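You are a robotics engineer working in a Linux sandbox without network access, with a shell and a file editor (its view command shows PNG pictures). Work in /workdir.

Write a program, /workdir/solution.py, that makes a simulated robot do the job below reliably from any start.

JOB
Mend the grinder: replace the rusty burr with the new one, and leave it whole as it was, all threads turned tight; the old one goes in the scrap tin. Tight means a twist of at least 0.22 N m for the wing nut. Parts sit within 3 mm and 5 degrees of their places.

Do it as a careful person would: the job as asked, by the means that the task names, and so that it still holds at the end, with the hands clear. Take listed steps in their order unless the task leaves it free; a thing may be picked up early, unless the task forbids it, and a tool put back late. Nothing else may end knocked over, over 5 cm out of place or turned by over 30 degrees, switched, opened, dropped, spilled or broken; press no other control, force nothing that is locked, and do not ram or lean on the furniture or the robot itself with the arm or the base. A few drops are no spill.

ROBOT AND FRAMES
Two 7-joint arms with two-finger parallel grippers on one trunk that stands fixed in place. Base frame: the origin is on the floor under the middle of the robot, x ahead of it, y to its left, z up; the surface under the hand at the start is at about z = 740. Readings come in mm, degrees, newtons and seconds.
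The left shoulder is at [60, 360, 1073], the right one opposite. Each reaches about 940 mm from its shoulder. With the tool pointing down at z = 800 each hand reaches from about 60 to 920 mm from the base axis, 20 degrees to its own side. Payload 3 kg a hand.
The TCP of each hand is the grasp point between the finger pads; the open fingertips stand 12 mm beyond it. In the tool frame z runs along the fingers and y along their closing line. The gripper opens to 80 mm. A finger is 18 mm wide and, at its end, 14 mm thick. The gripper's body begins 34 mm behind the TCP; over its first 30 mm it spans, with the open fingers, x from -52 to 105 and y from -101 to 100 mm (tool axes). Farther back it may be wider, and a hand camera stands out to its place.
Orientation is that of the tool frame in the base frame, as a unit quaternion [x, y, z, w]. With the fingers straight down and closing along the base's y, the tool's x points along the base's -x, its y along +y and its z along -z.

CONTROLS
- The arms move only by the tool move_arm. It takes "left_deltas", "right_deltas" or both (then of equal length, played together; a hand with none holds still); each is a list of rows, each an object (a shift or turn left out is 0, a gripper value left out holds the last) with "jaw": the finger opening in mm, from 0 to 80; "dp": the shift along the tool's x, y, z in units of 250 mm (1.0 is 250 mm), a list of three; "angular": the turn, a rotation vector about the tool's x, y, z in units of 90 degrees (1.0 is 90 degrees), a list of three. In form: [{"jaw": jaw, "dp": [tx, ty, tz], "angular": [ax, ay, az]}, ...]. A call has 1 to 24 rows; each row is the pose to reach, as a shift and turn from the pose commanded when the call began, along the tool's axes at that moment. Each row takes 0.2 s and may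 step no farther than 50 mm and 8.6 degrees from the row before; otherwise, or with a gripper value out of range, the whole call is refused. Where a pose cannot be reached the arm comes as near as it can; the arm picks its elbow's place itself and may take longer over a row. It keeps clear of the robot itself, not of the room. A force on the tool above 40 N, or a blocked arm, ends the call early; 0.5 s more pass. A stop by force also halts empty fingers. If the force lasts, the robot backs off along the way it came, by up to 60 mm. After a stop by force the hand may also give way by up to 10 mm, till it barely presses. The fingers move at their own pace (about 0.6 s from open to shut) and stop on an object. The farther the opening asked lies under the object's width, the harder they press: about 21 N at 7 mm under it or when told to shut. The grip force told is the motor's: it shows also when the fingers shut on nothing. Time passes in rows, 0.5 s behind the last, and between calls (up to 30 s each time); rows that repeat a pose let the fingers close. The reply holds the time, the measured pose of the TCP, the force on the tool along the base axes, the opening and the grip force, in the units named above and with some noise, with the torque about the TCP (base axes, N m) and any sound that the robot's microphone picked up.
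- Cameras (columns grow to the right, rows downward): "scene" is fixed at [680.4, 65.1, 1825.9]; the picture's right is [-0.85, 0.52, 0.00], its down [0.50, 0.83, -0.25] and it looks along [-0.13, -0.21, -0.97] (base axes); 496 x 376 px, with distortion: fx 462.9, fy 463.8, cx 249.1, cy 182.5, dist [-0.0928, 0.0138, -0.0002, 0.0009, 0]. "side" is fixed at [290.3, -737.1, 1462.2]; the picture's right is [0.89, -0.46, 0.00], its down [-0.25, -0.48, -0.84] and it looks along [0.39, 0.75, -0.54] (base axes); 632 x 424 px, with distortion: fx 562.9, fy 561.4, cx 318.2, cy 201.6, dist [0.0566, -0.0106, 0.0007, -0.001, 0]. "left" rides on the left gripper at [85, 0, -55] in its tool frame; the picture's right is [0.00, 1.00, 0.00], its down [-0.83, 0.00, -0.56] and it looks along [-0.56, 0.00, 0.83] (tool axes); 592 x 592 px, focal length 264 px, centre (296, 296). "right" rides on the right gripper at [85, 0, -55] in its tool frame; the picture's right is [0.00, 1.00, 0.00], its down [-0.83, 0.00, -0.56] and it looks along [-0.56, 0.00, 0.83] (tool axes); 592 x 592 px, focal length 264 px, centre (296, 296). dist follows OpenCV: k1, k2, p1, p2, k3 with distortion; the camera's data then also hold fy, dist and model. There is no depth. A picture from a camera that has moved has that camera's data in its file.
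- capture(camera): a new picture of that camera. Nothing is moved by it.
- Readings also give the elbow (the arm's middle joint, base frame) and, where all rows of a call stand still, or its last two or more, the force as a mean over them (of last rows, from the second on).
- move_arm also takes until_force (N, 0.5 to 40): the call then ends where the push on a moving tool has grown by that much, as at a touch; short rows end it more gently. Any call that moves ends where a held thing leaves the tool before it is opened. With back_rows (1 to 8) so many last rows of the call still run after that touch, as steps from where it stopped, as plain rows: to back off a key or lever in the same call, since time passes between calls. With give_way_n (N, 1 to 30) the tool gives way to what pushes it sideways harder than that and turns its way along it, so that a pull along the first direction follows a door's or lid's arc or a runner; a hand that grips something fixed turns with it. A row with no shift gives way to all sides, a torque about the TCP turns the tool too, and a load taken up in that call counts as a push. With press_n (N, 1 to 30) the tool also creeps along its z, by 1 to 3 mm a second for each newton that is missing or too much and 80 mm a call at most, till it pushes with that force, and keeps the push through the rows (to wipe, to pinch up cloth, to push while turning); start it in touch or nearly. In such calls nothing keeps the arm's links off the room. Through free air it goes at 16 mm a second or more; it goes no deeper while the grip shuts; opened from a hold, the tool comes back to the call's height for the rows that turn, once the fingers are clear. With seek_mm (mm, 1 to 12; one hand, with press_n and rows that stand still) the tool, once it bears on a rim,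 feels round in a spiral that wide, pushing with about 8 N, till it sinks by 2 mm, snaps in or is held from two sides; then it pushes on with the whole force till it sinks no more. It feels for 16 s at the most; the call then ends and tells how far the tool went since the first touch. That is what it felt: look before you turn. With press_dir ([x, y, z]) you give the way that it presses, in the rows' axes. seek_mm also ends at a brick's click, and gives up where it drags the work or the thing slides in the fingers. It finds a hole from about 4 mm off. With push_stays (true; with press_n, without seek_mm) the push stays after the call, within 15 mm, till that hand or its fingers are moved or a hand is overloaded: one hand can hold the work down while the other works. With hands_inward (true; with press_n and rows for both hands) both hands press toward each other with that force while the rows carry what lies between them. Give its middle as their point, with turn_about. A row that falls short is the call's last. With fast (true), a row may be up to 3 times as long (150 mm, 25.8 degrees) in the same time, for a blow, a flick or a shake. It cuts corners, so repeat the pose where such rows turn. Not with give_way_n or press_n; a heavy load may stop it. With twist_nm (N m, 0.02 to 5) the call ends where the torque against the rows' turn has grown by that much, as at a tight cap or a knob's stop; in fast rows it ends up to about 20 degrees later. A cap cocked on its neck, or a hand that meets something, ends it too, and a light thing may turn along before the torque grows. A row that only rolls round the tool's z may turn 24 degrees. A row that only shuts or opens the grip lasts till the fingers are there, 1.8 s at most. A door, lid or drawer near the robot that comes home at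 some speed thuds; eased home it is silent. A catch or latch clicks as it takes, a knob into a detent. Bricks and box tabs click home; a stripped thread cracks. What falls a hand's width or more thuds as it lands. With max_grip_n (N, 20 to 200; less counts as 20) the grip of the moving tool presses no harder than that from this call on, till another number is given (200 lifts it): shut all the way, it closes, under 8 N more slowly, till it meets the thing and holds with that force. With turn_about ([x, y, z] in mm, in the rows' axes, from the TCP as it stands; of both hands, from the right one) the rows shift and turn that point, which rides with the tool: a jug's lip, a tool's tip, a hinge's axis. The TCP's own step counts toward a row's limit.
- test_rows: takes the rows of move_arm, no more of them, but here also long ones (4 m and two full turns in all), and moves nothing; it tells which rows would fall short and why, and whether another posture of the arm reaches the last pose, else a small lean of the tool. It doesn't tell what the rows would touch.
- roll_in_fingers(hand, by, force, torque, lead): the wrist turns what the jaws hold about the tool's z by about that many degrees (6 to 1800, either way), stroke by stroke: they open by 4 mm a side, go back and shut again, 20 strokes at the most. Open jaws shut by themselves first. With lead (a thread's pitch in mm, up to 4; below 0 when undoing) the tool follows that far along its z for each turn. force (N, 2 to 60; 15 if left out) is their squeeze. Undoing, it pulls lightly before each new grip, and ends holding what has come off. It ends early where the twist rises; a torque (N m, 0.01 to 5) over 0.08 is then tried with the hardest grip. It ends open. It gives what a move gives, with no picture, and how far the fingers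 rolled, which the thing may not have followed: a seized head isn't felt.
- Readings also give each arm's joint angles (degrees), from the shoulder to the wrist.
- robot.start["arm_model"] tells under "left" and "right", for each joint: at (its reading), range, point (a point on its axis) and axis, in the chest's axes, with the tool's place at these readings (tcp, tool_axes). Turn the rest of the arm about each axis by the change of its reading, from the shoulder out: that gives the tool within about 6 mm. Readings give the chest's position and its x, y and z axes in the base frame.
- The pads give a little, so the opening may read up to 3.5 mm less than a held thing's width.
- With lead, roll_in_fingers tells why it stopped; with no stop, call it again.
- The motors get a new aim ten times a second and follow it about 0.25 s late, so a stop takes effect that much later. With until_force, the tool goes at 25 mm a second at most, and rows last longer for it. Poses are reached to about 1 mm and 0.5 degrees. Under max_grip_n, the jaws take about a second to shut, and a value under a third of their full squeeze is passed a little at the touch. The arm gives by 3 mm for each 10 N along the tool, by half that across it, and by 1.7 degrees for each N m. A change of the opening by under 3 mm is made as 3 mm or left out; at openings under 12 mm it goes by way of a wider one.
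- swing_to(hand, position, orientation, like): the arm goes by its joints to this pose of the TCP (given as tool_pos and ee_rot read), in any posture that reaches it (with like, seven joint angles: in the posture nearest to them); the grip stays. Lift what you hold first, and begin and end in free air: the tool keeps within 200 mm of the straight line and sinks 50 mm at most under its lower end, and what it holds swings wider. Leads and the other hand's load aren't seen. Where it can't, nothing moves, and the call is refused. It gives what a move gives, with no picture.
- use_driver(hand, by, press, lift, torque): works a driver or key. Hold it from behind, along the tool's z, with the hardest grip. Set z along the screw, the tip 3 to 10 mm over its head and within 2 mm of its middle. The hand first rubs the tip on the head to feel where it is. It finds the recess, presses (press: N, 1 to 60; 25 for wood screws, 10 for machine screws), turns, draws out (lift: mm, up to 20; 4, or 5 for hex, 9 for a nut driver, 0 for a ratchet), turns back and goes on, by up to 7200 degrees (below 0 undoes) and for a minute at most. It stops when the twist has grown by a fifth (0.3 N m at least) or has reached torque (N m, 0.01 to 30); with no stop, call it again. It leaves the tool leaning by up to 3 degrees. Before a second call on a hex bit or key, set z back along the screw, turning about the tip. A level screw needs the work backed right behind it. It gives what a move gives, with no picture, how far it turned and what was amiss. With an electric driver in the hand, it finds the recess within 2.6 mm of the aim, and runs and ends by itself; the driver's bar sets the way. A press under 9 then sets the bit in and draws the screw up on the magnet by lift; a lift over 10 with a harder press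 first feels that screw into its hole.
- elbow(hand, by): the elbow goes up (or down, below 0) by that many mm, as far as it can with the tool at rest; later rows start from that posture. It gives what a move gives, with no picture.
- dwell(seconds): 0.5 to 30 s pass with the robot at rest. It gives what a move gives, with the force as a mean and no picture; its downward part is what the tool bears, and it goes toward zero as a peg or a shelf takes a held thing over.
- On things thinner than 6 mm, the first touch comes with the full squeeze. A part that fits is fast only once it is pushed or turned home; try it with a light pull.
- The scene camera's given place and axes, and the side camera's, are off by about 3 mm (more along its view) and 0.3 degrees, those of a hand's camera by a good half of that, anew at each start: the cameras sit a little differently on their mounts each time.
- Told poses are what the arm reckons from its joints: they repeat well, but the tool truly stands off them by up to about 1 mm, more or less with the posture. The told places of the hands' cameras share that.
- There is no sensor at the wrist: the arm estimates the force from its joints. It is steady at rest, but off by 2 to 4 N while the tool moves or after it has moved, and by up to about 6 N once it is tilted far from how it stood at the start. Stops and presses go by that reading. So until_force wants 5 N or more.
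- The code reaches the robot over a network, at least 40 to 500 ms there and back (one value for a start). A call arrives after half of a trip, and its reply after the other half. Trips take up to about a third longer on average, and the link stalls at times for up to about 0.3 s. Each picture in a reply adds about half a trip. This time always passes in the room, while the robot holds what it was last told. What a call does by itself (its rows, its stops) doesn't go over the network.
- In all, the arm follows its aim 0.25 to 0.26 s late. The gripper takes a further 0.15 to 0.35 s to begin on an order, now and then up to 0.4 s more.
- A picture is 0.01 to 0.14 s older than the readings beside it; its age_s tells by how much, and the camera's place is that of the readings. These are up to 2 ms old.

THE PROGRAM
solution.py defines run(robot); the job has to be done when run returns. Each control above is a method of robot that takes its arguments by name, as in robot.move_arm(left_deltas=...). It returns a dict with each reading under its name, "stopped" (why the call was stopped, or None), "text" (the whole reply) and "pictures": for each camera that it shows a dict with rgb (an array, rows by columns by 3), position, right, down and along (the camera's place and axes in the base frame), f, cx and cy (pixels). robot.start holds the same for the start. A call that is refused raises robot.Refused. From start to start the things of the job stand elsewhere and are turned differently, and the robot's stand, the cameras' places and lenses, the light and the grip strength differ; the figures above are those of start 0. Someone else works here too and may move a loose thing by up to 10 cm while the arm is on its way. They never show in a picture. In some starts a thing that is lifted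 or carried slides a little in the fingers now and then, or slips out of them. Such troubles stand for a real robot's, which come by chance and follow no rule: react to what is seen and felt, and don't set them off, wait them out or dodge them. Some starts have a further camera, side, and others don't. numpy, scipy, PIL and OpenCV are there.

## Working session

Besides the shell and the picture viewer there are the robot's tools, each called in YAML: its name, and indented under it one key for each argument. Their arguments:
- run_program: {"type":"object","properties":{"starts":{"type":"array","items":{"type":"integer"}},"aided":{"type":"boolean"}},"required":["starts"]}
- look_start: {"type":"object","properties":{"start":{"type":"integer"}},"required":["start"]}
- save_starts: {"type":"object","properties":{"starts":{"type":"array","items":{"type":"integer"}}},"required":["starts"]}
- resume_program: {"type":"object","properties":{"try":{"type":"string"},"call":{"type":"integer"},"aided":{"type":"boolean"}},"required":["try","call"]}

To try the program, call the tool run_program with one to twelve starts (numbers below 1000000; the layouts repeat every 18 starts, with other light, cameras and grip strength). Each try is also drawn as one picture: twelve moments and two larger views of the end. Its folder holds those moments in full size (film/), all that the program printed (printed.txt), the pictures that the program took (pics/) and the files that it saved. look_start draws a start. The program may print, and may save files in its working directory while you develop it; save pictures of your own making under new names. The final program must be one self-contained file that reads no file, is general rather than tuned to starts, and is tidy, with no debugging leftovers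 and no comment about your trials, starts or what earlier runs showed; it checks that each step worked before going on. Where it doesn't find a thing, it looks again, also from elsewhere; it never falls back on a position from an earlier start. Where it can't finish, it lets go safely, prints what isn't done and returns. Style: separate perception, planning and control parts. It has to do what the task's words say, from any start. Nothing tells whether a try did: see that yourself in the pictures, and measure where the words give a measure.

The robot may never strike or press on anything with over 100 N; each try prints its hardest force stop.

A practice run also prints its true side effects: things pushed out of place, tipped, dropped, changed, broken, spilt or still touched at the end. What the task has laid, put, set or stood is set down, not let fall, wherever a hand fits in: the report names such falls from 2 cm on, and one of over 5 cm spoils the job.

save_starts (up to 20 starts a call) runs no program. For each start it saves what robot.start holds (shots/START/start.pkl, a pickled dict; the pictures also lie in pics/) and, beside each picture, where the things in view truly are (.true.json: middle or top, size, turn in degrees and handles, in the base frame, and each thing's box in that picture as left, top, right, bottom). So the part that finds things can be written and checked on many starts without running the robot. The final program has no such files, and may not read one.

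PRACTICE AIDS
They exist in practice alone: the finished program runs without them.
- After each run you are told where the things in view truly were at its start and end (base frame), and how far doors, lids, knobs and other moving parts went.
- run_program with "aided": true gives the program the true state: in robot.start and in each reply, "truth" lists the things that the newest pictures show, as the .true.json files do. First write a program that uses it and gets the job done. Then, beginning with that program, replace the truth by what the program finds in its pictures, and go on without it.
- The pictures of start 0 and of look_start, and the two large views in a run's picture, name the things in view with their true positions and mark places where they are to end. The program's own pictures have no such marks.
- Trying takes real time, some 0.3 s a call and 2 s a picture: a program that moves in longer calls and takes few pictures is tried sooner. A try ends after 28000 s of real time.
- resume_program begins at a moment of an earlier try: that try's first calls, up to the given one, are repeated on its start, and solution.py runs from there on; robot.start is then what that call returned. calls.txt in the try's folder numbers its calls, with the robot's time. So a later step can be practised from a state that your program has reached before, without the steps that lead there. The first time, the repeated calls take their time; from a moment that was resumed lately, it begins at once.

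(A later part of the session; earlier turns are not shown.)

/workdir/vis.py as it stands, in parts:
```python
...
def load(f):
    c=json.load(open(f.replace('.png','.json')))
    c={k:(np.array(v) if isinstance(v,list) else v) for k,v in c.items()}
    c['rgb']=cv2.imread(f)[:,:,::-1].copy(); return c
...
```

run_program:
  starts: [0,1,2]
  aided: true

```text
start 0: the program ran to its end; ended at 188 s after 186 calls; force stops 0; side effects: none; picture: runs/011_start0/film.png
truly, at the start (base frame, mm): burr middle [617.0, -82.0, 746.0], turned 121.0 degrees; grinder runner middle [670.0, -190.0, 861.0], turned -90.0 degrees; grinder bell middle [670.0, -190.0, 841.0], turned -90.0 degrees; grinder crank middle [670.0, -223.0, 916.0], turned -90.0 degrees; brass bush middle [670.0, -190.0, 909.0], turned -90.0 degrees; wing nut middle [670.0, -190.0, 924.0], turned -90.0 degrees; scrap tin top [597.0, 129.0, 744.0], turned -57.0 degrees; scrap tin middle [597.0, 129.0, 752.0], turned -57.0 degrees
truly, at the end (base frame, mm): burr middle [617.0, -82.0, 746.0], turned 121.0 degrees; grinder runner middle [670.0, -190.0, 861.0], turned -90.0 degrees; grinder bell middle [670.0, -190.0, 841.0], turned -90.0 degrees; grinder crank middle [670.0, -223.0, 916.0], turned -91.0 degrees; brass bush middle [670.0, -189.0, 909.0], turned -91.0 degrees; wing nut middle [670.0, -190.0, 924.0], turned -117.0 degrees; scrap tin top [597.0, 129.0, 744.0], turned -57.0 degrees; grinder leaflet middle [876.0, -190.0, 873.0], turned -80.0 degrees; scrap tin middle [597.0, 129.0, 752.0], turned -57.0 degrees
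[loose] t=6.7 p=[ 670.5 -190.1  934.9] e=[ 0.5 -0.1 -0.1] yaw=90.1 gap=45.5 g=21.2 F=[ 1.  -1.   0.4] T=[ 0.17 -0.03  0.14]   nut: [670.0, -190.0, 924.0] yaw 0.0 tilt 0
[between] t=12.5 p=[ 670.3 -190.   933.5] e=[ 0.3 -0.  -0.5] yaw=-180.0 gap=31.4 g=0.0 F=[ 0.2 -0.7  1.2] T=[ 0.24 -0.13  0.06]   nut: [670.0, -190.0, 924.0] yaw 0.0 tilt 0
80/-49/g32:0.11(0.00) 77/-52/g32:0.11(0.01) 74/-55/g32:-0.01(0.01) 71/-58/g32:0.05(0.00) 68/-61/g32:-0.07(0.00) 65/-64/g32:0.01(0.01) 62/-67/g32:0.04(0.01) 59/-70/g32:0.02(0.00) 56/-73/g32:-0.06(0.00) 53/-76/g32:-0.04(0.00) 50/-79/g32:-0.02(0.00) 47/-81/g32:0.03(0.00) 44/-84/g32:0.01(0.00) 41/-87/g32:-0.03(0.01) 38/-90/g32:-0.04(0.01) 35/-93/g32:-0.05(0.02) 33/-95/g32:0.02(0.02) 29/-98/g32:0.12(0.03) 26/-106/g32:-0.06(0.11) 23/-106/g32:-0.04(0.01) 20/-106/g34:0.21(0.03) 18/-109/g34:0.40(0.06) 15/-111/g34:0.38(0.05) 12/-114/g34:0.46(0.07) 9/-117/g35:0.52(0.09)
[end] t=185.7 p=[ 670.3 -190.   933.5] e=[ 0.3 -0.  -0.5] yaw=8.9 gap=34.6 g=4.9 F=[ 1.3 -1.3 -0.1] T=[ 0.44 -0.01  0.41]   nut: [670.0, -190.0, 924.0] yaw -117.0 tilt 0 | bush: [670.0, -189.0, 909.0] yaw -91.0 tilt 0 | crank: [670.0, -223.0, 916.0] yaw -91.0 tilt 1
[end] t=187.7 p=[ 670.2 -190.6  979.8] e=[ 0.2 -0.6 -0.2] yaw=37.9 gap=32.3 g=0.0 F=[ 0.6  1.3 -0.4] T=[-0.08 -0.01  0.01]   nut: [670.0, -190.0, 924.0] yaw -117.0 tilt 0 | bush: [670.0, -189.0, 909.0] yaw -91.0 tilt 0 | crank: [670.0, -223.0, 916.0] yaw -91.0 tilt 1

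start 1: the program ran to its end; ended at 33 s after 7 calls; force stops 0; side effects: none; picture: runs/011_start1/film.png
truly, at the start (base frame, mm): burr middle [673.0, -58.0, 746.0], turned -116.0 degrees; grinder runner middle [720.0, -190.0, 861.0], turned -90.0 degrees; grinder bell middle [720.0, -190.0, 841.0], turned -90.0 degrees; grinder crank middle [720.0, -223.0, 916.0], turned -90.0 degrees; brass bush middle [720.0, -190.0, 909.0], turned -90.0 degrees; wing nut middle [720.0, -190.0, 924.0], turned -90.0 degrees; scrap tin top [660.0, 109.0, 744.0], turned -93.0 degrees
truly, at the end (base frame, mm): burr middle [673.0, -58.0, 746.0], turned -116.0 degrees; grinder runner middle [720.0, -190.0, 861.0], turned -90.0 degrees; grinder bell middle [720.0, -190.0, 841.0], turned -90.0 degrees; grinder crank middle [720.0, -223.0, 916.0], turned -90.0 degrees; brass bush middle [720.0, -189.0, 909.0], turned -90.0 degrees; wing nut middle [720.0, -190.0, 924.0], turned -107.0 degrees; scrap tin top [660.0, 109.0, 744.0], turned -93.0 degrees; grinder leaflet middle [1024.0, -243.0, 873.0], turned -87.0 degrees; scrap tin middle [660.0, 109.0, 752.0], turned -93.0 degrees
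[loose] t=7.3 p=[ 719.7 -189.3  935.7] e=[-0.3  0.7  0.7] yaw=90.2 gap=45.2 g=33.0 F=[0.1 2.1 2.4] T=[ 0.02  0.29 -0.03]   nut: [720.0, -190.0, 924.0] yaw 0.0 tilt 0
[roll] t=28.8 p=[ 719.3 -190.1  932.8] e=[0. 0. 0.] yaw=47.0 gap=20.2 g=16.4 F=[1.7 1.2 3.2] T=[-0.29  0.26  0.17]  ['fingers rolled: 86.0', 'strokes: 2', 'stopped: the grip shut on nothing'] nut: [720.0, -190.0, 924.0] yaw -103.0 tilt 0
dict_keys(['stopped', 'text', 'time', 'left_tool_pos', 'left_ee_rot', 'left_ft_force', 'left_mean force', 'left_wrist_torque', 'left_finger_gap', 'left_gripper_force', 'left_joint angles', 'left_elbow', 'right_tool_pos', 'right_ee_rot', 'right_ft_force', 'right_mean force', 'right_wrist_torque', 'right_finger_gap', 'right_gripper_force', 'right_joint angles', 'right_elbow', 'chest position', 'chest axes', 'fingers rolled', 'strokes', 'truth', 'pictures'])
.05, 0.02, 0.04]
left_finger_gap: 79.9
left_gripper_force: 0.1
left_joint angles: [22.5, 5.3, 6.0, 93.8, -0.5, 80.9, 28.6]
left_elbow: [158.8, 309.9, 1380.1]
right_tool_pos: [719.3, -190.1, 932.8]
right_ee_rot: [-0.399, 0.917, -0.001, -0.001]
right_ft_force: [1.8, 1.5, 3.3]
right_mean force: [1.55, 1.19, 3.47]
right_wrist_torque: [-0.35, 0.22, 0.17]
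right_finger_gap: 19.8
right_gripper_force: 32.4
right_joint angles: [1.0, 32.4, 15.9, 94.7, -10.4, 54.6, -26.4]
right_elbow: [296.0, -333.0, 1296.8]
chest position: [0.0, 0.1, 1073.1]
chest axes: [[1.0, 0.0, 0.0], [0.0, 1.0, 0.0], [0.0, 0.0, 1.0]]
[end] t=32.7 p=[ 719.1 -190.6  979.9] e=[0. 0. 0.] yaw=47.0 gap=0.0 g=0.2 F=[1.3 0.7 1.3] T=[-0.15  0.1   0.04]  the held thing left the tool; the commanded pose is now the  nut: [720.0, -190.0, 924.0] yaw -107.0 tilt 0 | bush: [720.0, -189.0, 909.0] yaw -90.0 tilt 0 | crank: [720.0, -223.0, 916.0] yaw -90.0 tilt 1

start 2: the program ran to its end; ended at 226 s after 186 calls; force stops 0; side effects: none; picture: runs/011_start2/film.png
truly, at the start (base frame, mm): burr middle [587.0, -51.0, 746.0], turned 151.0 degrees; grinder runner middle [670.0, -140.0, 861.0], turned -90.0 degrees; grinder bell middle [670.0, -140.0, 841.0], turned -90.0 degrees; grinder crank middle [670.0, -173.0, 916.0], turned -90.0 degrees; brass bush middle [670.0, -140.0, 909.0], turned -90.0 degrees; wing nut middle [670.0, -140.0, 924.0], turned -90.0 degrees; scrap tin top [721.0, 159.0, 744.0], turned -110.0 degrees; scrap tin middle [721.0, 159.0, 752.0], turned -110.0 degrees
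truly, at the end (base frame, mm): burr middle [587.0, -51.0, 746.0], turned 151.0 degrees; grinder runner middle [670.0, -140.0, 861.0], turned -90.0 degrees; grinder bell middle [670.0, -140.0, 841.0], turned -90.0 degrees; grinder crank middle [670.0, -173.0, 916.0], turned -90.0 degrees; brass bush middle [670.0, -139.0, 909.0], turned -91.0 degrees; wing nut middle [670.0, -140.0, 924.0], turned -119.0 degrees; scrap tin top [721.0, 159.0, 744.0], turned -110.0 degrees; grinder leaflet middle [964.0, -56.0, 873.0], turned -101.0 degrees; scrap tin middle [721.0, 159.0, 752.0], turned -110.0 degrees
[loose] t=7.0 p=[ 669.7 -138.9  935.4] e=[-0.3  1.1  0.4] yaw=90.2 gap=45.0 g=43.0 F=[-0.7  3.4  1.9] T=[ 0.03  0.03 -0.14]   nut: [670.0, -140.0, 924.0] yaw 0.0 tilt 0
[between] t=14.4 p=[ 669.8 -140.6  933.9] e=[-0.2 -0.6 -0.1] yaw=180.0 gap=32.0 g=0.1 F=[ 1.6 -0.9  0.8] T=[ 0.11  0.3  -0.1 ]   nut: [670.0, -140.0, 924.0] yaw 0.0 tilt 0
80/-49/g32:-0.08(0.00) 77/-53/g32:0.12(0.00) 74/-56/g32:0.15(0.00) 71/-57/g32:0.16(0.00) 68/-61/g32:0.08(0.01) 65/-63/g32:0.07(0.00) 62/-66/g32:-0.04(0.01) 59/-69/g32:0.21(0.00) 56/-72/g32:-0.01(0.00) 53/-75/g32:0.05(0.00) 50/-78/g32:0.12(0.01) 47/-81/g32:0.14(0.00) 44/-84/g32:0.01(0.01) 41/-87/g32:0.17(0.01) 38/-90/g32:0.10(0.01) 35/-93/g32:0.08(0.02) 32/-97/g31:0.11(0.01) 29/-100/g31:0.26(0.04) 26/-103/g31:0.15(0.04) 24/-106/g31:0.20(0.05) 21/-108/g31:0.35(0.05) 17/-111/g31:0.39(0.07) 15/-114/g31:0.27(0.08) 12/-116/g31:0.33(0.07) 9/-119/g32:0.42(0.10)
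[end] t=222.6 p=[ 669.3 -139.9  933.6] e=[-0.7  0.1 -0.4] yaw=8.9 gap=31.7 g=9.9 F=[-3.  -2.4  1.7] T=[0.12 0.21 0.29]   nut: [670.0, -140.0, 924.0] yaw -119.0 tilt 0 | bush: [670.0, -139.0, 909.0] yaw -91.0 tilt 0 | crank: [670.0, -173.0, 916.0] yaw -90.0 tilt 1
[end] t=225.7 p=[ 669.9 -141.   980.1] e=[-0.1 -1.   0.1] yaw=37.7 gap=32.5 g=0.0 F=[ 0.5 -0.7 -0.1] T=[ 0.12 -0.03  0.07]   nut: [670.0, -140.0, 924.0] yaw -119.0 tilt 0 | bush: [670.0, -139.0, 909.0] yaw -91.0 tilt 0 | crank: [670.0, -173.0, 916.0] yaw -90.0 tilt 1
```

```bash
cd /workdir; ls; ls dev data/* runs | head -150; cat dev/lib0.py
```

```text
data
dev
hp.py
kin.py
mont.py
pics
runs
sheet.py
shots
solution.py
start0
summ.py
t.py
v
vis.py
data/0:
d01_survey.pkl
d02_survey.pkl
d03_scene.pkl
d04_fingers.pkl
d05_fingers.pkl
d06_whole.pkl
d07_whole.pkl
d08_whole.pkl
d09_whole.pkl
d10_whole.pkl
d11_held_nut.pkl
d12_table_nut.pkl
d13_on_bush.pkl
d14_held_bush.pkl
d15_table_bush.pkl
d16_on_crank.pkl
d17_held_crank.pkl
d18_table_crank.pkl
d19_on_bell.pkl
d20_held_bell.pkl
d21_table_bell.pkl
d22_on_runner.pkl
d23_held_runner.pkl
d24_table_runner.pkl
d25_on_rusty.pkl
d26_on_rusty.pkl
d27_held_rusty.pkl
d28_tin.pkl
d29_far_burr.pkl
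d30_held_burr.pkl
d31_stand.pkl
d32_stand.pkl
d33_over_burr.pkl
d34_over2_burr.pkl
d35_on_burr.pkl
d36_far_runner.pkl
d37_over_runner.pkl
d38_over2_runner.pkl
d39_far_bell.pkl
d40_over_bell.pkl
d41_over2_bell.pkl
d42_low_bell.pkl
d43_on_bell.pkl
d44_far_crank.pkl
d45_over_crank.pkl
d46_over2_crank.pkl
d47_low_crank.pkl

data/1:
d01_survey.pkl
d02_survey.pkl
d03_scene.pkl
d04_fingers.pkl
d05_fingers.pkl
d06_whole.pkl
d07_whole.pkl
d08_whole.pkl
d09_whole.pkl
d10_whole.pkl
d11_held_nut.pkl
d12_table_nut.pkl
d13_on_bush.pkl
d14_held_bush.pkl
d15_table_bush.pkl
d16_on_crank.pkl
d17_held_crank.pkl
d18_table_crank.pkl
d19_on_bell.pkl
d20_held_bell.pkl
d21_table_bell.pkl
d22_on_runner.pkl
d23_held_runner.pkl
d24_table_runner.pkl
d25_on_rusty.pkl
d26_on_rusty.pkl
d27_held_rusty.pkl
d28_tin.pkl
d29_far_burr.pkl
d30_held_burr.pkl
d31_stand.pkl
d32_stand.pkl
d33_over_burr.pkl
d34_over2_burr.pkl
d35_on_burr.pkl
d36_far_runner.pkl
d37_over_runner.pkl
d38_over2_runner.pkl
d39_far_bell.pkl
d40_over_bell.pkl
d41_over2_bell.pkl
d42_low_bell.pkl
d43_on_bell.pkl
d44_far_crank.pkl
d45_over_crank.pkl
d46_over2_crank.pkl
d47_low_crank.pkl
d48_far_bush.pkl
d49_over_bush.pkl
d50_over2_bush.pkl
d51_far_nut.pkl
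d52_over_nut.pkl
d53_over2_nut.pkl
d54_over3_nut.pkl
d55_end.pkl

data/2:
d01_survey.pkl
d02_survey.pkl
d03_scene.pkl
d04_fingers.pkl
d05_fingers.pkl
d06_whole.pkl
d07_whole.pkl
d08_whole.pkl
d09_whole.pkl
d10_whole.pkl
d11_held_nut.pkl
d12_table_nut.pkl
d13_on_bush.pkl
d14_held_bush.pkl
d15_table_bush.pkl
d16_on_crank.pkl
d17_held_crank.pkl
d18_table_crank.pkl
d19_on_bell.pkl
d20_held_bell.pkl
d21_table_bell.pkl
d22_on_runner.pkl
d23_held_runner.pkl
d24_table_runner.pkl
d25_on_rusty.pkl
d26_on_rusty.pkl
d27_held_rusty.pkl
d28_tin.pkl
d29_far_burr.pkl
d30_held_burr.pkl
d31_stand.pkl
d32_stand.pkl
d33_over_burr.pkl
d34_over2_burr.pkl
d35_on_burr.pkl
d36_far_runner.pkl
d37_over_runner.pkl
d38_over2_runner.pkl
d39_far_bell.pkl
d40_over_bell.pkl
d41_over2_bell.pkl
d42_low_bell.pkl
d43_on_bell.pkl
import numpy as np, cv2, pickle
from scipy.spatial.transform import Rotation as Rot
np.set_printoptions(suppress=True, precision=3, linewidth=200)
DOWN = Rot.from_quat([0, 1, 0, 0])
def down(yaw=0.0, pitch=0.0):
    return Rot.from_euler('z', yaw, degrees=True) * Rot.from_euler('y', -pitch, degrees=True) * DOWN

class Arm:
    def __init__(s, robot, hand):
        s.r, s.h = robot, hand
        s.take(robot.start); s.sync()
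    def sync(s):
        s.cp, s.cR = s.p.copy(), s.R
    def take(s, rep):
        s.rep = rep
        s.p = np.array(rep[s.h + '_tool_pos']); s.R = Rot.from_quat(rep[s.h + '_ee_rot'])
        s.gap = rep[s.h + '_finger_gap']; s.F = np.array(rep[s.h + '_ft_force']); s.T = np.array(rep[s.h + '_wrist_torque'])
        return rep
    @property
    def yaw(s):
        y = s.R.apply([0, 1, 0]); return np.degrees(np.arctan2(-y[0], y[1]))
    def log(s, tag='', *names):
        r = s.rep
        extra = [l for l in r['text'].split('\n') if not l.startswith(('time', 'left_', 'right_', 'chest', 'right joints', 'left joints', 'stops so far'))]
        print(f"[{tag}] t={r['time']} p={s.p} e={np.round(s.p-s.cp,1)} yaw={s.yaw:.1f} gap={s.gap} g={r[s.h+'_gripper_force']} F={s.F} T={s.T}", (r['stopped'] or '')[30:90], [e for e in extra if e != r['stopped']] or '', tr(r, *names))
    def rows(s, rows, **kw):
        rep = s.take(s.r.move_arm(**{s.h + '_deltas': rows}, **kw))
        if rep['stopped'] or 'press_n' in kw or 'give_way_n' in kw: s.sync()
        else:
            s.cp = s.cp + s.cR.apply(np.array(rows[-1].get('dp', [0, 0, 0])) * 250)
            s.cR = s.cR * Rot.from_rotvec(np.array(rows[-1].get('angular', [0, 0, 0])) * 90, degrees=True)
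        return rep
    def go(s, p=None, R=None, jaw=None, step=40, astep=8, hold=0, **kw):
        p = s.cp if p is None else np.array(p, float); R = s.cR if R is None else R
        while True:
            d = s.cR.inv().apply(p - s.cp); w = (s.cR.inv() * R).as_rotvec(degrees=True)
            n = max(1, int(np.ceil(max(np.linalg.norm(d) / step, np.linalg.norm(w) / astep))))
            rows = [{'dp': list(d * k / n / 250), 'angular': list(w * k / n / 90)} for k in range(1, min(n, 24) + 1)]
            rows += [dict(rows[-1])] * min(hold, 24 - len(rows))
            if jaw is not None:
                for r in rows: r['jaw'] = jaw
            rep = s.rows(rows, **kw)
            if n <= 24 or rep['stopped']: return rep
    def z(s, z, **kw): return s.go([s.cp[0], s.cp[1], z], **kw)
    def dz(s, z, **kw): return s.go(s.cp + [0, 0, z], **kw)
    def jaw(s, j, **kw): return s.rows([{'jaw': j}], **kw)
    def spin(s, ang, rise=0, step=22.5, **kw):
        n = int(np.ceil(abs(ang) / step))
        return s.rows([{'angular': [0, 0, -i * ang / n / 90], 'dp': [0, 0, -i / n * rise / 250]} for i in range(1, n + 1)], **kw)
    def cam_at(s, campos, R):
        return s.go(np.array(campos) - R.apply([85, 0, -55]), R)
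    def snap(s, tag='', cam=None):
        rep = s.r.capture(camera=cam or s.h); s.crep = rep
        pic = dict(rep['pictures'][cam or s.h]); pic['png'] = cv2.imencode('.png', pic.pop('rgb'))[1]
        s.n = getattr(s, 'n', 0) + 1
        pickle.dump(dict(pic=pic, tag=tag, p=s.p, q=s.R.as_quat(), gap=s.gap, truth=rep.get('truth')), open(f'd{s.n:02d}_{tag}.pkl', 'wb'))

def truth(rep, name):
    for t in rep.get('truth') or []:
        if (t['name'] == name or name != 'burr' and name in t['name']) and 'centre' in t: return t
def ptruth(rep):
    for t in rep.get('truth') or []:
        print('     ', {k: v for k, v in t.items() if k != 'box'})
def tr(rep, *names):
    return ' | '.join(f"{n}: {t['centre']} yaw {t['yaw']} tilt {t['tilt']}" for n in names for t in [truth(rep, n)] if t)
```

```bash
cd /workdir; cat vis.py kin.py mont.py hp.py; cat dev/e7.py; cat dev/e9.py
```

```text
import json,cv2,numpy as np,glob
from mont import mont
def load(f):
    c=json.load(open(f.replace('.png','.json')))
    c={k:(np.array(v) if isinstance(v,list) else v) for k,v in c.items()}
    c['rgb']=cv2.imread(f)[:,:,::-1].copy(); return c
def proj(c,P):
    d=np.asarray(P,float)-c['position']
    x=d@c['right']/(d@c['along']); y=d@c['down']/(d@c['along'])
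    if 'dist' in c:
        k1,k2,p1,p2,k3=c['dist']; r=x*x+y*y; g=1+k1*r+k2*r*r+k3*r**3
        x,y=x*g+2*p1*x*y+p2*(r+2*x*x),y*g+p1*(r+2*y*y)+2*p2*x*y
    return np.stack([c['cx']+c['f']*x,c['cy']+c.get('fy',c['f'])*y],-1)
def rect(c,o,u,v,ur,vr,s=8,grid=10,off=-0.5):
    """picture of plane o+a*u+b*v ; a to the right, b up"""
    a=np.arange(ur[0],ur[1],1/s); b=np.arange(vr[1],vr[0],-1/s)
    P=np.array(o,float)+a[None,:,None]*np.array(u,float)+b[:,None,None]*np.array(v,float)
    q=(proj(c,P)+off).astype(np.float32)
    im=cv2.remap(c['rgb'][:,:,::-1].copy(),q[...,0],q[...,1],cv2.INTER_CUBIC)
    if grid:
        for x in np.arange(np.ceil(ur[0]/grid)*grid,ur[1],grid):
            for y in np.arange(np.ceil(vr[0]/grid)*grid,vr[1],grid):
                p=(int(round((x-ur[0])*s)),int(round((vr[1]-y)*s)))
                cv2.drawMarker(im,p,(0,255,0),cv2.MARKER_CROSS,5)
            cv2.putText(im,'%g'%x,(int((x-ur[0])*s),im.shape[0]-4),0,0.4,(0,0,255),1)
        for y in np.arange(np.ceil(vr[0]/grid)*grid,vr[1],grid):
            cv2.putText(im,'%g'%y,(0,int((vr[1]-y)*s)),0,0.4,(0,0,255),1)
    return im
def gam(im,g=0.7): return (255*(im/255.)**g).astype(np.uint8)
import numpy as np,pickle
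from scipy.spatial.transform import Rotation as Rot
class Chain:
    def __init__(s,m,chest):
        s.at=np.array(m['at']);s.rng=np.array(m['range']);s.pt=np.array(m['point'])+chest;s.ax=np.array(m['axis']);s.ax/=np.linalg.norm(s.ax,axis=1)[:,None]
        s.tcp=np.array(m['tcp'])+chest;s.R0=np.array(m['tool_axes']).T
    def fk(s,q):
        R=np.eye(3);t=np.zeros(3);P=[];A=[]
        Rs=Rot.from_rotvec(s.ax*np.radians(q-s.at)[:,None]).as_matrix()
        for i in range(7):
            P.append(R@s.pt[i]+t);A.append(R@s.ax[i])
            R=R@Rs[i];t=P[-1]-R@s.pt[i]
        return R@s.tcp+t,R@s.R0,np.array(P),np.array(A)
    def ik(s,p,Rt,q,n=60):
        q=q.copy()
        for i in range(n):
            x,R,P,A=s.fk(q)
            e=np.r_[(p-x)/300,Rot.from_matrix(Rt@R.T).as_rotvec()]
            J=np.vstack([np.cross(A,x-P).T/300,A.T])
            if np.linalg.norm(e)<1e-3: break
            d=J.T@np.linalg.solve(J@J.T+1e-3*np.eye(6),e)
            d*=min(1,0.2/np.abs(d).max())
            q=np.clip(q+np.degrees(d),s.rng[:,0],s.rng[:,1])
        return q,np.linalg.norm(e),np.linalg.svd(J)[1][-1],P
if __name__=='__main__':
    np.set_printoptions(suppress=True,precision=0,linewidth=200)
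    import sys;sys.path.insert(0,'dev');from lib0 import down
    np.set_printoptions(suppress=True,precision=0,linewidth=200)
    st=pickle.load(open('shots/0/start.pkl','rb'))
    ch=Chain(st['arm_model']['right'],np.array(st['chest position']))
    for G in[(670,-190),(820,-140),(720,10),(520,-240)]:
        for yaw in(-60,30,60,90,120):
            q=ch.ik(np.array([*G,980.]),down(yaw).as_matrix(),ch.at)[0]
            for t in np.linspace(0,55,8): q,e,sv,P=ch.ik(np.array([*G,960.]),down(yaw,t).as_matrix(),q)
            for z in np.linspace(960,819,5): q,e,sv,P=ch.ik(np.array([*G,z]),down(yaw,55).as_matrix(),q)
            print(G,yaw,q,'err %.3f sv %.2f'%(e,sv),'elbow',P[3],'wrist',P[4])
import sys,cv2,numpy as np
def mont(files,cols,out,scale=1.0,labels=None):
    ims=[cv2.imread(f) if isinstance(f,str) else f for f in files]
    ims=[cv2.resize(i,None,fx=scale,fy=scale,interpolation=cv2.INTER_AREA if scale<1 else cv2.INTER_CUBIC) for i in ims]
    h=max(i.shape[0] for i in ims);w=max(i.shape[1] for i in ims)
    rows=(len(ims)+cols-1)//cols
    M=np.zeros((rows*h,cols*w,3),np.uint8)
    for k,i in enumerate(ims):
        r,c=divmod(k,cols)
        M[r*h:r*h+i.shape[0],c*w:c*w+i.shape[1]]=i
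        lab=labels[k] if labels else (files[k].replace('/pics','') if isinstance(files[k],str) else str(k))
        cv2.putText(M,lab[-40:],(c*w+3,r*h+14),0,0.45,(0,0,0),3);cv2.putText(M,lab[-40:],(c*w+3,r*h+14),0,0.45,(255,255,255),1)
    cv2.imwrite(out,M)
if __name__=='__main__':
    mont(sys.argv[4:],int(sys.argv[2]),sys.argv[1],float(sys.argv[3]))
import sys
from vis import *
# hp.py run first last [scale cols crop]
d=glob.glob('runs/%s_*'%sys.argv[1])[0]
fs=[f for f in sorted(glob.glob(d+'/pics/*.png')) if int(sys.argv[2])<=int(f.split('/')[-1].split('_')[0])<=int(sys.argv[3])]
sc=float(sys.argv[4]); cols=int(sys.argv[5]); y0,y1,x0,x1=map(int,sys.argv[6:10]) if len(sys.argv)>6 else (70,450,120,472)
ims=[]
for f in fs:
    im=cv2.imread(f)
    if 'right' in f or 'left' in f: im=im[::-1,::-1][y0:y1,x0:x1]
    else: im=cv2.resize(im,(x1-x0,(x1-x0)*im.shape[0]//im.shape[1]))
    ims.append(gam(im,0.8))
mont(ims,cols,'v/a.png',sc,[f.split('/')[-1] for f in fs])
def fw(yaw): return np.array([np.cos(np.radians(yaw)), np.sin(np.radians(yaw)), 0])
Z = np.array([0, 0, 1.])
def run(robot):
    a = Arm(robot, 'right')
    def C(n):
        t = truth(a.crep, n); return np.array(t['centre'])
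    def xy(p, z): return np.array([p[0], p[1], z])
    def carry(p, R=None, **kw): a.go(p, R, step=25, astep=5, **kw)
    def put(p, R, z, tag, jaw):
        carry(xy(p, a.cp[2]), R); carry(xy(p, z + 10)); a.z(z - 6, step=1.5, until_force=6); a.log('set', tag); a.jaw(jaw); a.z(z + 50); a.snap('table_' + tag)
    def take(tag, R, dz, jaw, off=(0, 0, 0)):
        a.z(max(a.cp[2], 970)); p = park[tag]; a.go(xy(p, a.cp[2]), R, jaw=jaw); a.z(880); a.snap('far_' + tag); p = C(tag) + off
        a.go(xy(p, 880)); a.z(p[2] + dz + 25); a.z(p[2] + dz, step=10); a.jaw(0); a.log('take', tag)
    def over(tag, z, R=None, off=(0, 0, 0)):
        carry(xy(a.cp, z + 12)); carry(xy(G + (a.cp - park[tag]) * 0, z + 12), R); a.snap('over_' + tag)
        c = C(tag) + off; a.go(a.cp + xy(G - c, -12)); a.snap('over2_' + tag); a.log('over', tag)
        return c[2] - 12 - a.cp[2]
    G = xy(truth(robot.start, 'nut')['centre'], 0); N = xy(truth(robot.start, 'burr')['centre'], 0)
    T = xy([t for t in robot.start['truth'] if 'top' in t][0]['top'], 0)
    park = dict(bell=G + [-180, -30, 0], runner=G + [30, -230, 0], crank=G + [-110, -280, 0], bush=G + [-200, -200, 0], nut=G + [-280, -200, 0], burr=N)
    a.go([480, -330, 1100], down(0, -20)); a.snap('survey'); a.go(xy(G, 1100) - [120, 0, 0], down(0, -10)); a.snap('survey'); a.snap('scene', 'scene')
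    a.go([450, -330, 900], down(0, -20)); a.snap('fingers'); a.jaw(20); a.snap('fingers'); a.z(1000); a.jaw(60)
    a.go(xy(G, 1000), down(0)); a.snap('whole')
    for y in (0, 90, 180, -90):
        if y == -90: a.spin(-180)
        a.go(xy(G, 965), down(y)); a.snap('whole')
    a.go(xy(G, 965), down(0)); a.z(935, step=15)
    for k in range(14):
        a.jaw(0); a.spin(180, 0.75)
        if k >= 11:
            a.dz(3, hold=2); a.log('pull', 'nut')
            if a.p[2] - a.cp[2] > -1.3: break
            a.dz(-3)
        a.jaw(58); a.spin(-180)
    a.z(985, step=10); a.spin(-180); a.snap('held_nut'); put(park['nut'], down(0), 762, 'nut', 60)
    a.z(980); a.go(xy(G, 980), down(0), jaw=45); a.z(955); a.snap('on_bush'); a.z(918.5, step=15); a.jaw(0); a.z(980, step=15); a.snap('held_bush'); put(park['bush'], down(0), 753, 'bush', 45)
    a.z(980); a.go(xy(G, 980), down(-90), jaw=45); a.z(945); a.snap('on_crank'); a.z(904, step=15); a.jaw(0); a.z(950, step=10); a.snap('held_crank'); put(park['crank'], down(-90), 754, 'crank', 45)
    a.z(980); a.go(xy(G, 980), down(0), jaw=75); a.go(xy(G, 980), down(90, 45)); a.go(xy(G, 920) - 40 * fw(90)); a.snap('on_bell'); a.z(873); a.go(xy(G, 873), step=10, until_force=8); a.jaw(0); a.log('bell', 'bell'); print(a.rep['right_joint angles'])
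    a.z(1010, step=15); a.snap('held_bell'); put(park['bell'], down(90, 45), 813, 'bell', 75); print(a.rep['right_joint angles'])
    a.z(980); a.go(xy(G, 980), down(0, 0), jaw=35); a.z(945); a.snap('on_runner'); a.z(905, step=15); a.jaw(0); a.z(1020, step=15); a.snap('held_runner'); put(park['runner'], down(0), 828, 'runner', 35)
    a.z(980); a.go(xy(G, 980), down(0), jaw=72); a.z(950); a.snap('on_rusty'); a.go(xy(G, 960) - 50 * fw(90), down(90, 56)); a.z(870); a.snap('on_rusty'); a.go(xy(G, 850) - 4 * fw(90)); a.z(819, step=5, until_force=8); a.jaw(0); a.log('rusty', 'rusty'); print(a.rep['right_joint angles'])
    a.z(945, step=10, until_force=12); a.snap('held_rusty'); carry(xy(T, 945), down(55, 32)); a.z(790); a.z(764, step=2, until_force=6); a.log('tin', 'rusty'); a.jaw(66); a.z(860); a.snap('tin')
    y = np.degrees(np.arctan2(*(G - N)[1::-1])); y = y if y > -100 else y + 360
    take('burr', down(-70), 6.5, 72); carry(xy(a.cp, 870)); carry(xy(park['bell'], 870)); a.snap('held_burr'); B = C('bell'); a.go(a.cp + xy(B - C('burr'), -25)); a.z(828, step=1.5, until_force=6); a.jaw(72); a.z(880); a.snap('stand')
    B = C('burr'); a.z(960); a.go(R=down(0)); a.go(xy(B, 960) - 30 * fw(90), down(90, 56)); a.z(900); a.snap('stand'); a.go(xy(B, 860) - 4 * fw(90)); a.z(837, step=4, until_force=8); a.jaw(0); a.log('regrip', 'burr')
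    d = over('burr', 945); a.z(915, step=1.5, until_force=6); a.log('on', 'burr')
    if a.rep['stopped']: return
    a.z(828, step=5, until_force=8); a.z(812, step=1.5, until_force=6); a.log('seat', 'burr'); a.jaw(72); a.z(850); a.go(a.cp - 45 * fw(90)); a.z(870); a.snap('on_burr')
    take('runner', down(0), 43.5, 35); d = over('runner', 1016); a.z(1000, step=1.5, until_force=6); a.log('on', 'runner')
    if a.rep['stopped']: return
    a.z(912, step=5, until_force=8); a.z(898, step=1.5, until_force=8); a.log('seat', 'runner'); a.jaw(35)
    take('bell', down(90, 45), 32, 75); d = over('bell', 1005); a.z(890, step=8, until_force=8); a.snap('low_bell'); a.z(866, step=1.5, until_force=8); a.log('seat', 'bell'); a.jaw(75); a.go(a.cp - 40 * fw(90) + 10 * Z); a.snap('on_bell')
    take('crank', down(-90), -11, 45, (0, 33.3, 0)); d = over('crank', 940, off=(0, 33.3, 0)); a.z(912, step=5, until_force=6); a.snap('low_crank'); a.z(898, step=1.5, until_force=6); a.log('seat', 'crank')
    if a.p[2] > 910: return
    a.jaw(45)
    take('bush', down(0), 9, 45); d = over('bush', 940); a.z(912, step=1.5, until_force=6); a.log('seat', 'bush', 'crank'); a.jaw(45)
    take('nut', down(truth(a.crep, 'nut')['yaw'] % 180 - 90 if truth(a.crep, 'nut') else 0), 11, 60); d = over('nut', 955, down(0)); a.spin(180); a.snap('over3_nut'); a.go(a.cp + xy(G - C('nut'), 0))
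    a.z(936, step=1, until_force=5); a.log('touch', 'nut'); z = a.p[2]
    for k in range(18):
        a.go(xy(G, z - 0.8), down(180)); a.jaw(0)
        a.spin(-180, -0.75, step=15, twist_nm=0.35); a.log('turn', 'nut', 'crank'); z -= 0.75
        if a.rep['stopped']: break
        a.jaw(58); a.spin(180)
    a.rows([{}, {}, {}]); a.log('rest', 'nut', 'crank')
    a.jaw(58); a.log('open', 'nut', 'crank'); a.z(980); a.snap('end')
def run(robot):
    a = Arm(robot, 'right')
    G = np.array(truth(robot.start, 'nut')['centre'])
    a.go([G[0], G[1], 980], down(0), jaw=58); a.z(935, step=15); a.jaw(0)
    def rd(n=6):
        v = []
        for i in range(n):
            a.rows([{}, {}]); v.append(a.T[2])
            ex = [l for l in a.rep['text'].split('\n') if not l.startswith(('time', 'left', 'right', 'chest'))]
            if ex: print(ex)
        return f"{a.yaw:.0f}/{truth(a.rep, 'nut')['yaw']:.0f}/g{a.gap:.0f}:{np.mean(v):.2f}({np.std(v):.2f})"
    a.spin(90); a.log('loose', 'nut')
    if robot.start['right_tool_pos'][0] > 550:
        a.jaw(58); a.z(955); a.jaw(32); a.spin(90); a.z(934, step=10); a.log('between', 'nut')
        a.spin(-100, step=8); out = [rd()]
        for k in range(24):
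            a.spin(-3); out.append(rd())
            ex = [l for l in a.rep['text'].split('\n') if not l.startswith(('time', 'left', 'right', 'chest'))]
        print(' '.join(out))
        a.log('end', 'nut', 'bush', 'crank'); a.spin(30)
    else:
        a.take(robot.roll_in_fingers(hand='right', by=200, force=15, torque=0.3, lead=1.5)); a.sync(); a.log('roll', 'nut'); print(a.rep.keys())
        a.take(robot.dwell(seconds=2)); print(a.rep['text'][-600:])
    a.z(980); a.log('end', 'nut', 'bush', 'crank')
```

```bash
cd /workdir; ls runs; ls v; python3 - <<'E'
import pickle,json
st=pickle.load(open('shots/0/start.pkl','rb'))
for k,v in st.items():
    if k=='pictures':
        for n,p in v.items(): print(n,{a:(b if a!='rgb' else b.shape) for a,b in p.items()})
    else: print(k,repr(v)[:1800])
print(open('shots/0/pics/000_scene.true.json').read()[:3000])
E
```

```text
002_start0
003_start0
004_start0
005_start0
006_start0
007_start0
008_start0
009_start0
009_start1
009_start2
010_start0
010_start2
011_start0
011_start1
011_start2
a.png
b.png
c.png
d.png
stopped None
text 'time: 0.0\nleft_tool_pos: [663.8, 152.9, 1184.1]\nleft_ee_rot: [0.0, 1.0, 0.0, 0.0]\nleft_ft_force: [0.0, 0.0, -0.1]\nleft_wrist_torque: [-0.02, 0.02, -0.02]\nleft_finger_gap: 80.0\nleft_gripper_force: 0.1\nleft_joint angles: [14.4, 14.5, 5.4, 82.9, -1.4, 82.6, 19.8]\nleft_elbow: [212.0, 313.1, 1357.9]\nright_tool_pos: [573.8, -362.4, 1206.7]\nright_ee_rot: [-0.001, 1.0, 0.0, 0.001]\nright_ft_force: [0.1, -0.1, 0.0]\nright_wrist_torque: [0.01, 0.0, 0.0]\nright_finger_gap: 80.0\nright_gripper_force: 0.0\nright_joint angles: [-0.1, -8.8, -0.1, 108.6, 0.0, 80.1, -0.3]\nright_elbow: [92.9, -360.1, 1397.9]\nchest position: [0.1, 0.1, 1073.0]\nchest axes: [[1.0, 0.0, 0.0], [0.0, 1.0, 0.0], [0.0, 0.0, 1.0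]]'
time 0.0
left_tool_pos [663.8, 152.9, 1184.1]
left_ee_rot [0.0, 1.0, 0.0, 0.0]
left_ft_force [0.0, 0.0, -0.1]
left_wrist_torque [-0.02, 0.02, -0.02]
left_finger_gap 80.0
left_gripper_force 0.1
left_joint angles [14.4, 14.5, 5.4, 82.9, -1.4, 82.6, 19.8]
left_elbow [212.0, 313.1, 1357.9]
right_tool_pos [573.8, -362.4, 1206.7]
right_ee_rot [-0.001, 1.0, 0.0, 0.001]
right_ft_force [0.1, -0.1, 0.0]
right_wrist_torque [0.01, 0.0, 0.0]
right_finger_gap 80.0
right_gripper_force 0.0
right_joint angles [-0.1, -8.8, -0.1, 108.6, 0.0, 80.1, -0.3]
right_elbow [92.9, -360.1, 1397.9]
chest position [0.1, 0.1, 1073.0]
chest axes [[1.0, 0.0, 0.0], [0.0, 1.0, 0.0], [0.0, 0.0, 1.0]]
scene {'position': array([ 680.4,   65.1, 1825.9]), 'right': array([-0.8549,  0.5188,  0.    ]), 'down': array([ 0.5022,  0.8274, -0.2513]), 'along': array([-0.1304, -0.2148, -0.9679]), 'f': 462.9, 'cx': 249.1, 'cy': 182.5, 'fy': 463.8, 'dist': array([-0.0928,  0.0138, -0.0002,  0.0009,  0.    ]), 'model': 'radial', 'age_s': 0.086, 'rgb': (376, 496, 3)}
right {'position': array([ 488.8, -363.1, 1261.5]), 'right': array([-9.0e-04,  1.0e+00,  1.1e-03]), 'down': array([0.8262, 0.    , 0.5635]), 'along': array([ 0.5634,  0.0014, -0.8262]), 'f': 263.6, 'cx': 296.0, 'cy': 296.0, 'age_s': 0.084, 'rgb': (592, 592, 3)}
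left {'position': array([ 579.9,  151.7, 1238. ]), 'right': array([2.0e-04, 1.0e+00, 1.8e-03]), 'down': array([ 0.8265, -0.0011,  0.5628]), 'along': array([ 0.5628,  0.0014, -0.8265]), 'f': 263.6, 'cx': 296.0, 'cy': 296.0, 'age_s': 0.101, 'rgb': (592, 592, 3)}
side {'position': array([ 290.3, -737.1, 1462.2]), 'right': array([ 0.888 , -0.4598,  0.    ]), 'down': array([-0.2501, -0.483 , -0.8391]), 'along': array([ 0.3858,  0.7452, -0.5439]), 'f': 562.9, 'cx': 318.2, 'cy': 201.6, 'fy': 561.4, 'dist': array([ 0.0566, -0.0106,  0.0007, -0.001 ,  0.    ]), 'model': 'radial', 'age_s': 0.093, 'rgb': (424, 632, 3)}
arm_model {'left': {'at': [14.39, 14.54, 5.37, 82.85, -1.4, 82.65, 19.8], 'range': [[-164.0, 164.0], [-99.0, 99.0], [-164.0, 164.0], [6.0, 174.0], [-164.0, 164.0], [-33.0, 179.0], [-209.0, 119.0]], 'point': [[60.0, 360.0, 0.0], [60.0, 360.0, 0.0], [136.9, 340.3, 305.9], [212.0, 313.0, 285.2], [581.0, 182.5, 318.0], [581.0, 182.5, 318.0], [663.8, 152.9, 211.0]], 'axis': [[0.0, 0.0, -1.0], [0.2485, 0.9686, 0.0], [-0.2432, 0.0624, -0.968], [0.3352, 0.9419, -0.0235], [-0.9334, 0.3354, 0.1277], [0.3382, 0.9411, 0.0008], [-0.0005, -0.0007, 1.0]], 'slides': [False, False, False, False, False, False, False], 'tcp': [663.9, 152.9, 111.0], 'tool_axes': [[-1.0, -0.0005, -0.0005], [-0.0005, 1.0, 0.0007], [0.0005, 0.0007, -1.0]]}, 'right': {'at': [-0.1, -8.8, -0.14, 108.64, -0.01, 80.09, -0.32], 'range': [[-164.0, 164.0], [-99.0, 99.0], [-164.0, 164.0], [6.0, 174.0], [-164.0, 164.0], [-33.0, 179.0], [-209.0, 119.0]], 'point': [[60.0, -360.0, 0.0], [60.0, -360.0, 0.0], [11.7, -359.9, 312.3], [93.2, -360.3, 324.9], [485.6, -361.9, 340.6], [485.6, -361.9, 340.6], [573.8, -362.3, 233.7]], 'axis': [[0.0, 0.0, 1.0], [0.0018, 1.0, 0.0], [-0.153, 0.0003, 0.9882], [0.0042, 1.0, 0.0004], [0.9853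, -0.0041, -0.1709], [0.0042, 1.0, 0.0002], [0.0012, 0.0002, -1.0]], 'slides': [False, False, False, False, False, False, False], 'tcp': [573.9, -362.3, 133.7], 'tool_axes': [[-1.0, -0.0014, -0.0012], [-0.0014, 1.0, 0.0002], [0.0012, 0.0002, -1.0]]}}
{"time_s": 0.0, "things": [{"name": "burr", "centre": [617.0, -82.0, 746.0], "size": [54.0, 54.0, 13.0], "yaw": 121.0, "tilt": 0, "foot_top_z": [740.0, 753.0], "box": [229, 223, 253, 246]}, {"name": "grinder runner", "centre": [670.0, -190.0, 861.0], "size": [52.0, 52.0, 88.0], "yaw": -90.0, "tilt": 0, "foot_top_z": [817.0, 905.0], "box": [184, 190, 202, 205]}, {"name": "grinder bell", "centre": [670.0, -190.0, 841.0], "size": [78.0, 78.0, 82.0], "yaw": -90.0, "tilt": 0, "foot_top_z": [800.0, 882.0], "box": [176, 182, 213, 220]}, {"name": "grinder crank", "centre": [670.0, -223.0, 916.0], "size": [94.0, 29.0, 48.0], "yaw": -90.0, "tilt": 1, "foot_top_z": [891.0, 941.0], "box": [166, 155, 200, 202]}, {"name": "brass bush", "centre": [670.0, -190.0, 909.0], "size": [28.0, 28.0, 8.0], "yaw": -90.0, "tilt": 0, "foot_top_z": [905.0, 913.0], "box": [182, 184, 197, 199]}, {"name": "wing nut", "centre": [670.0, -190.0, 924.0], "size": [46.0, 21.0, 22.0], "yaw": -90.0, "tilt": 0, "foot_top_z": [913.0, 935.0], "box": [181, 178, 195, 200]}, {"name": "scrap tin", "top": [597.0, 129.0, 744.0], "size": [108.0, 88.0], "yaw": -57.0}, {"name": "scrap tin", "centre": [597.0, 129.0, 752.0], "size": [120.0, 100.0, 25.0], "yaw": -57.0, "tilt": 0, "foot_top_z": [740.0, 765.0], "box": [276, 278, 330, 328]}]}
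```

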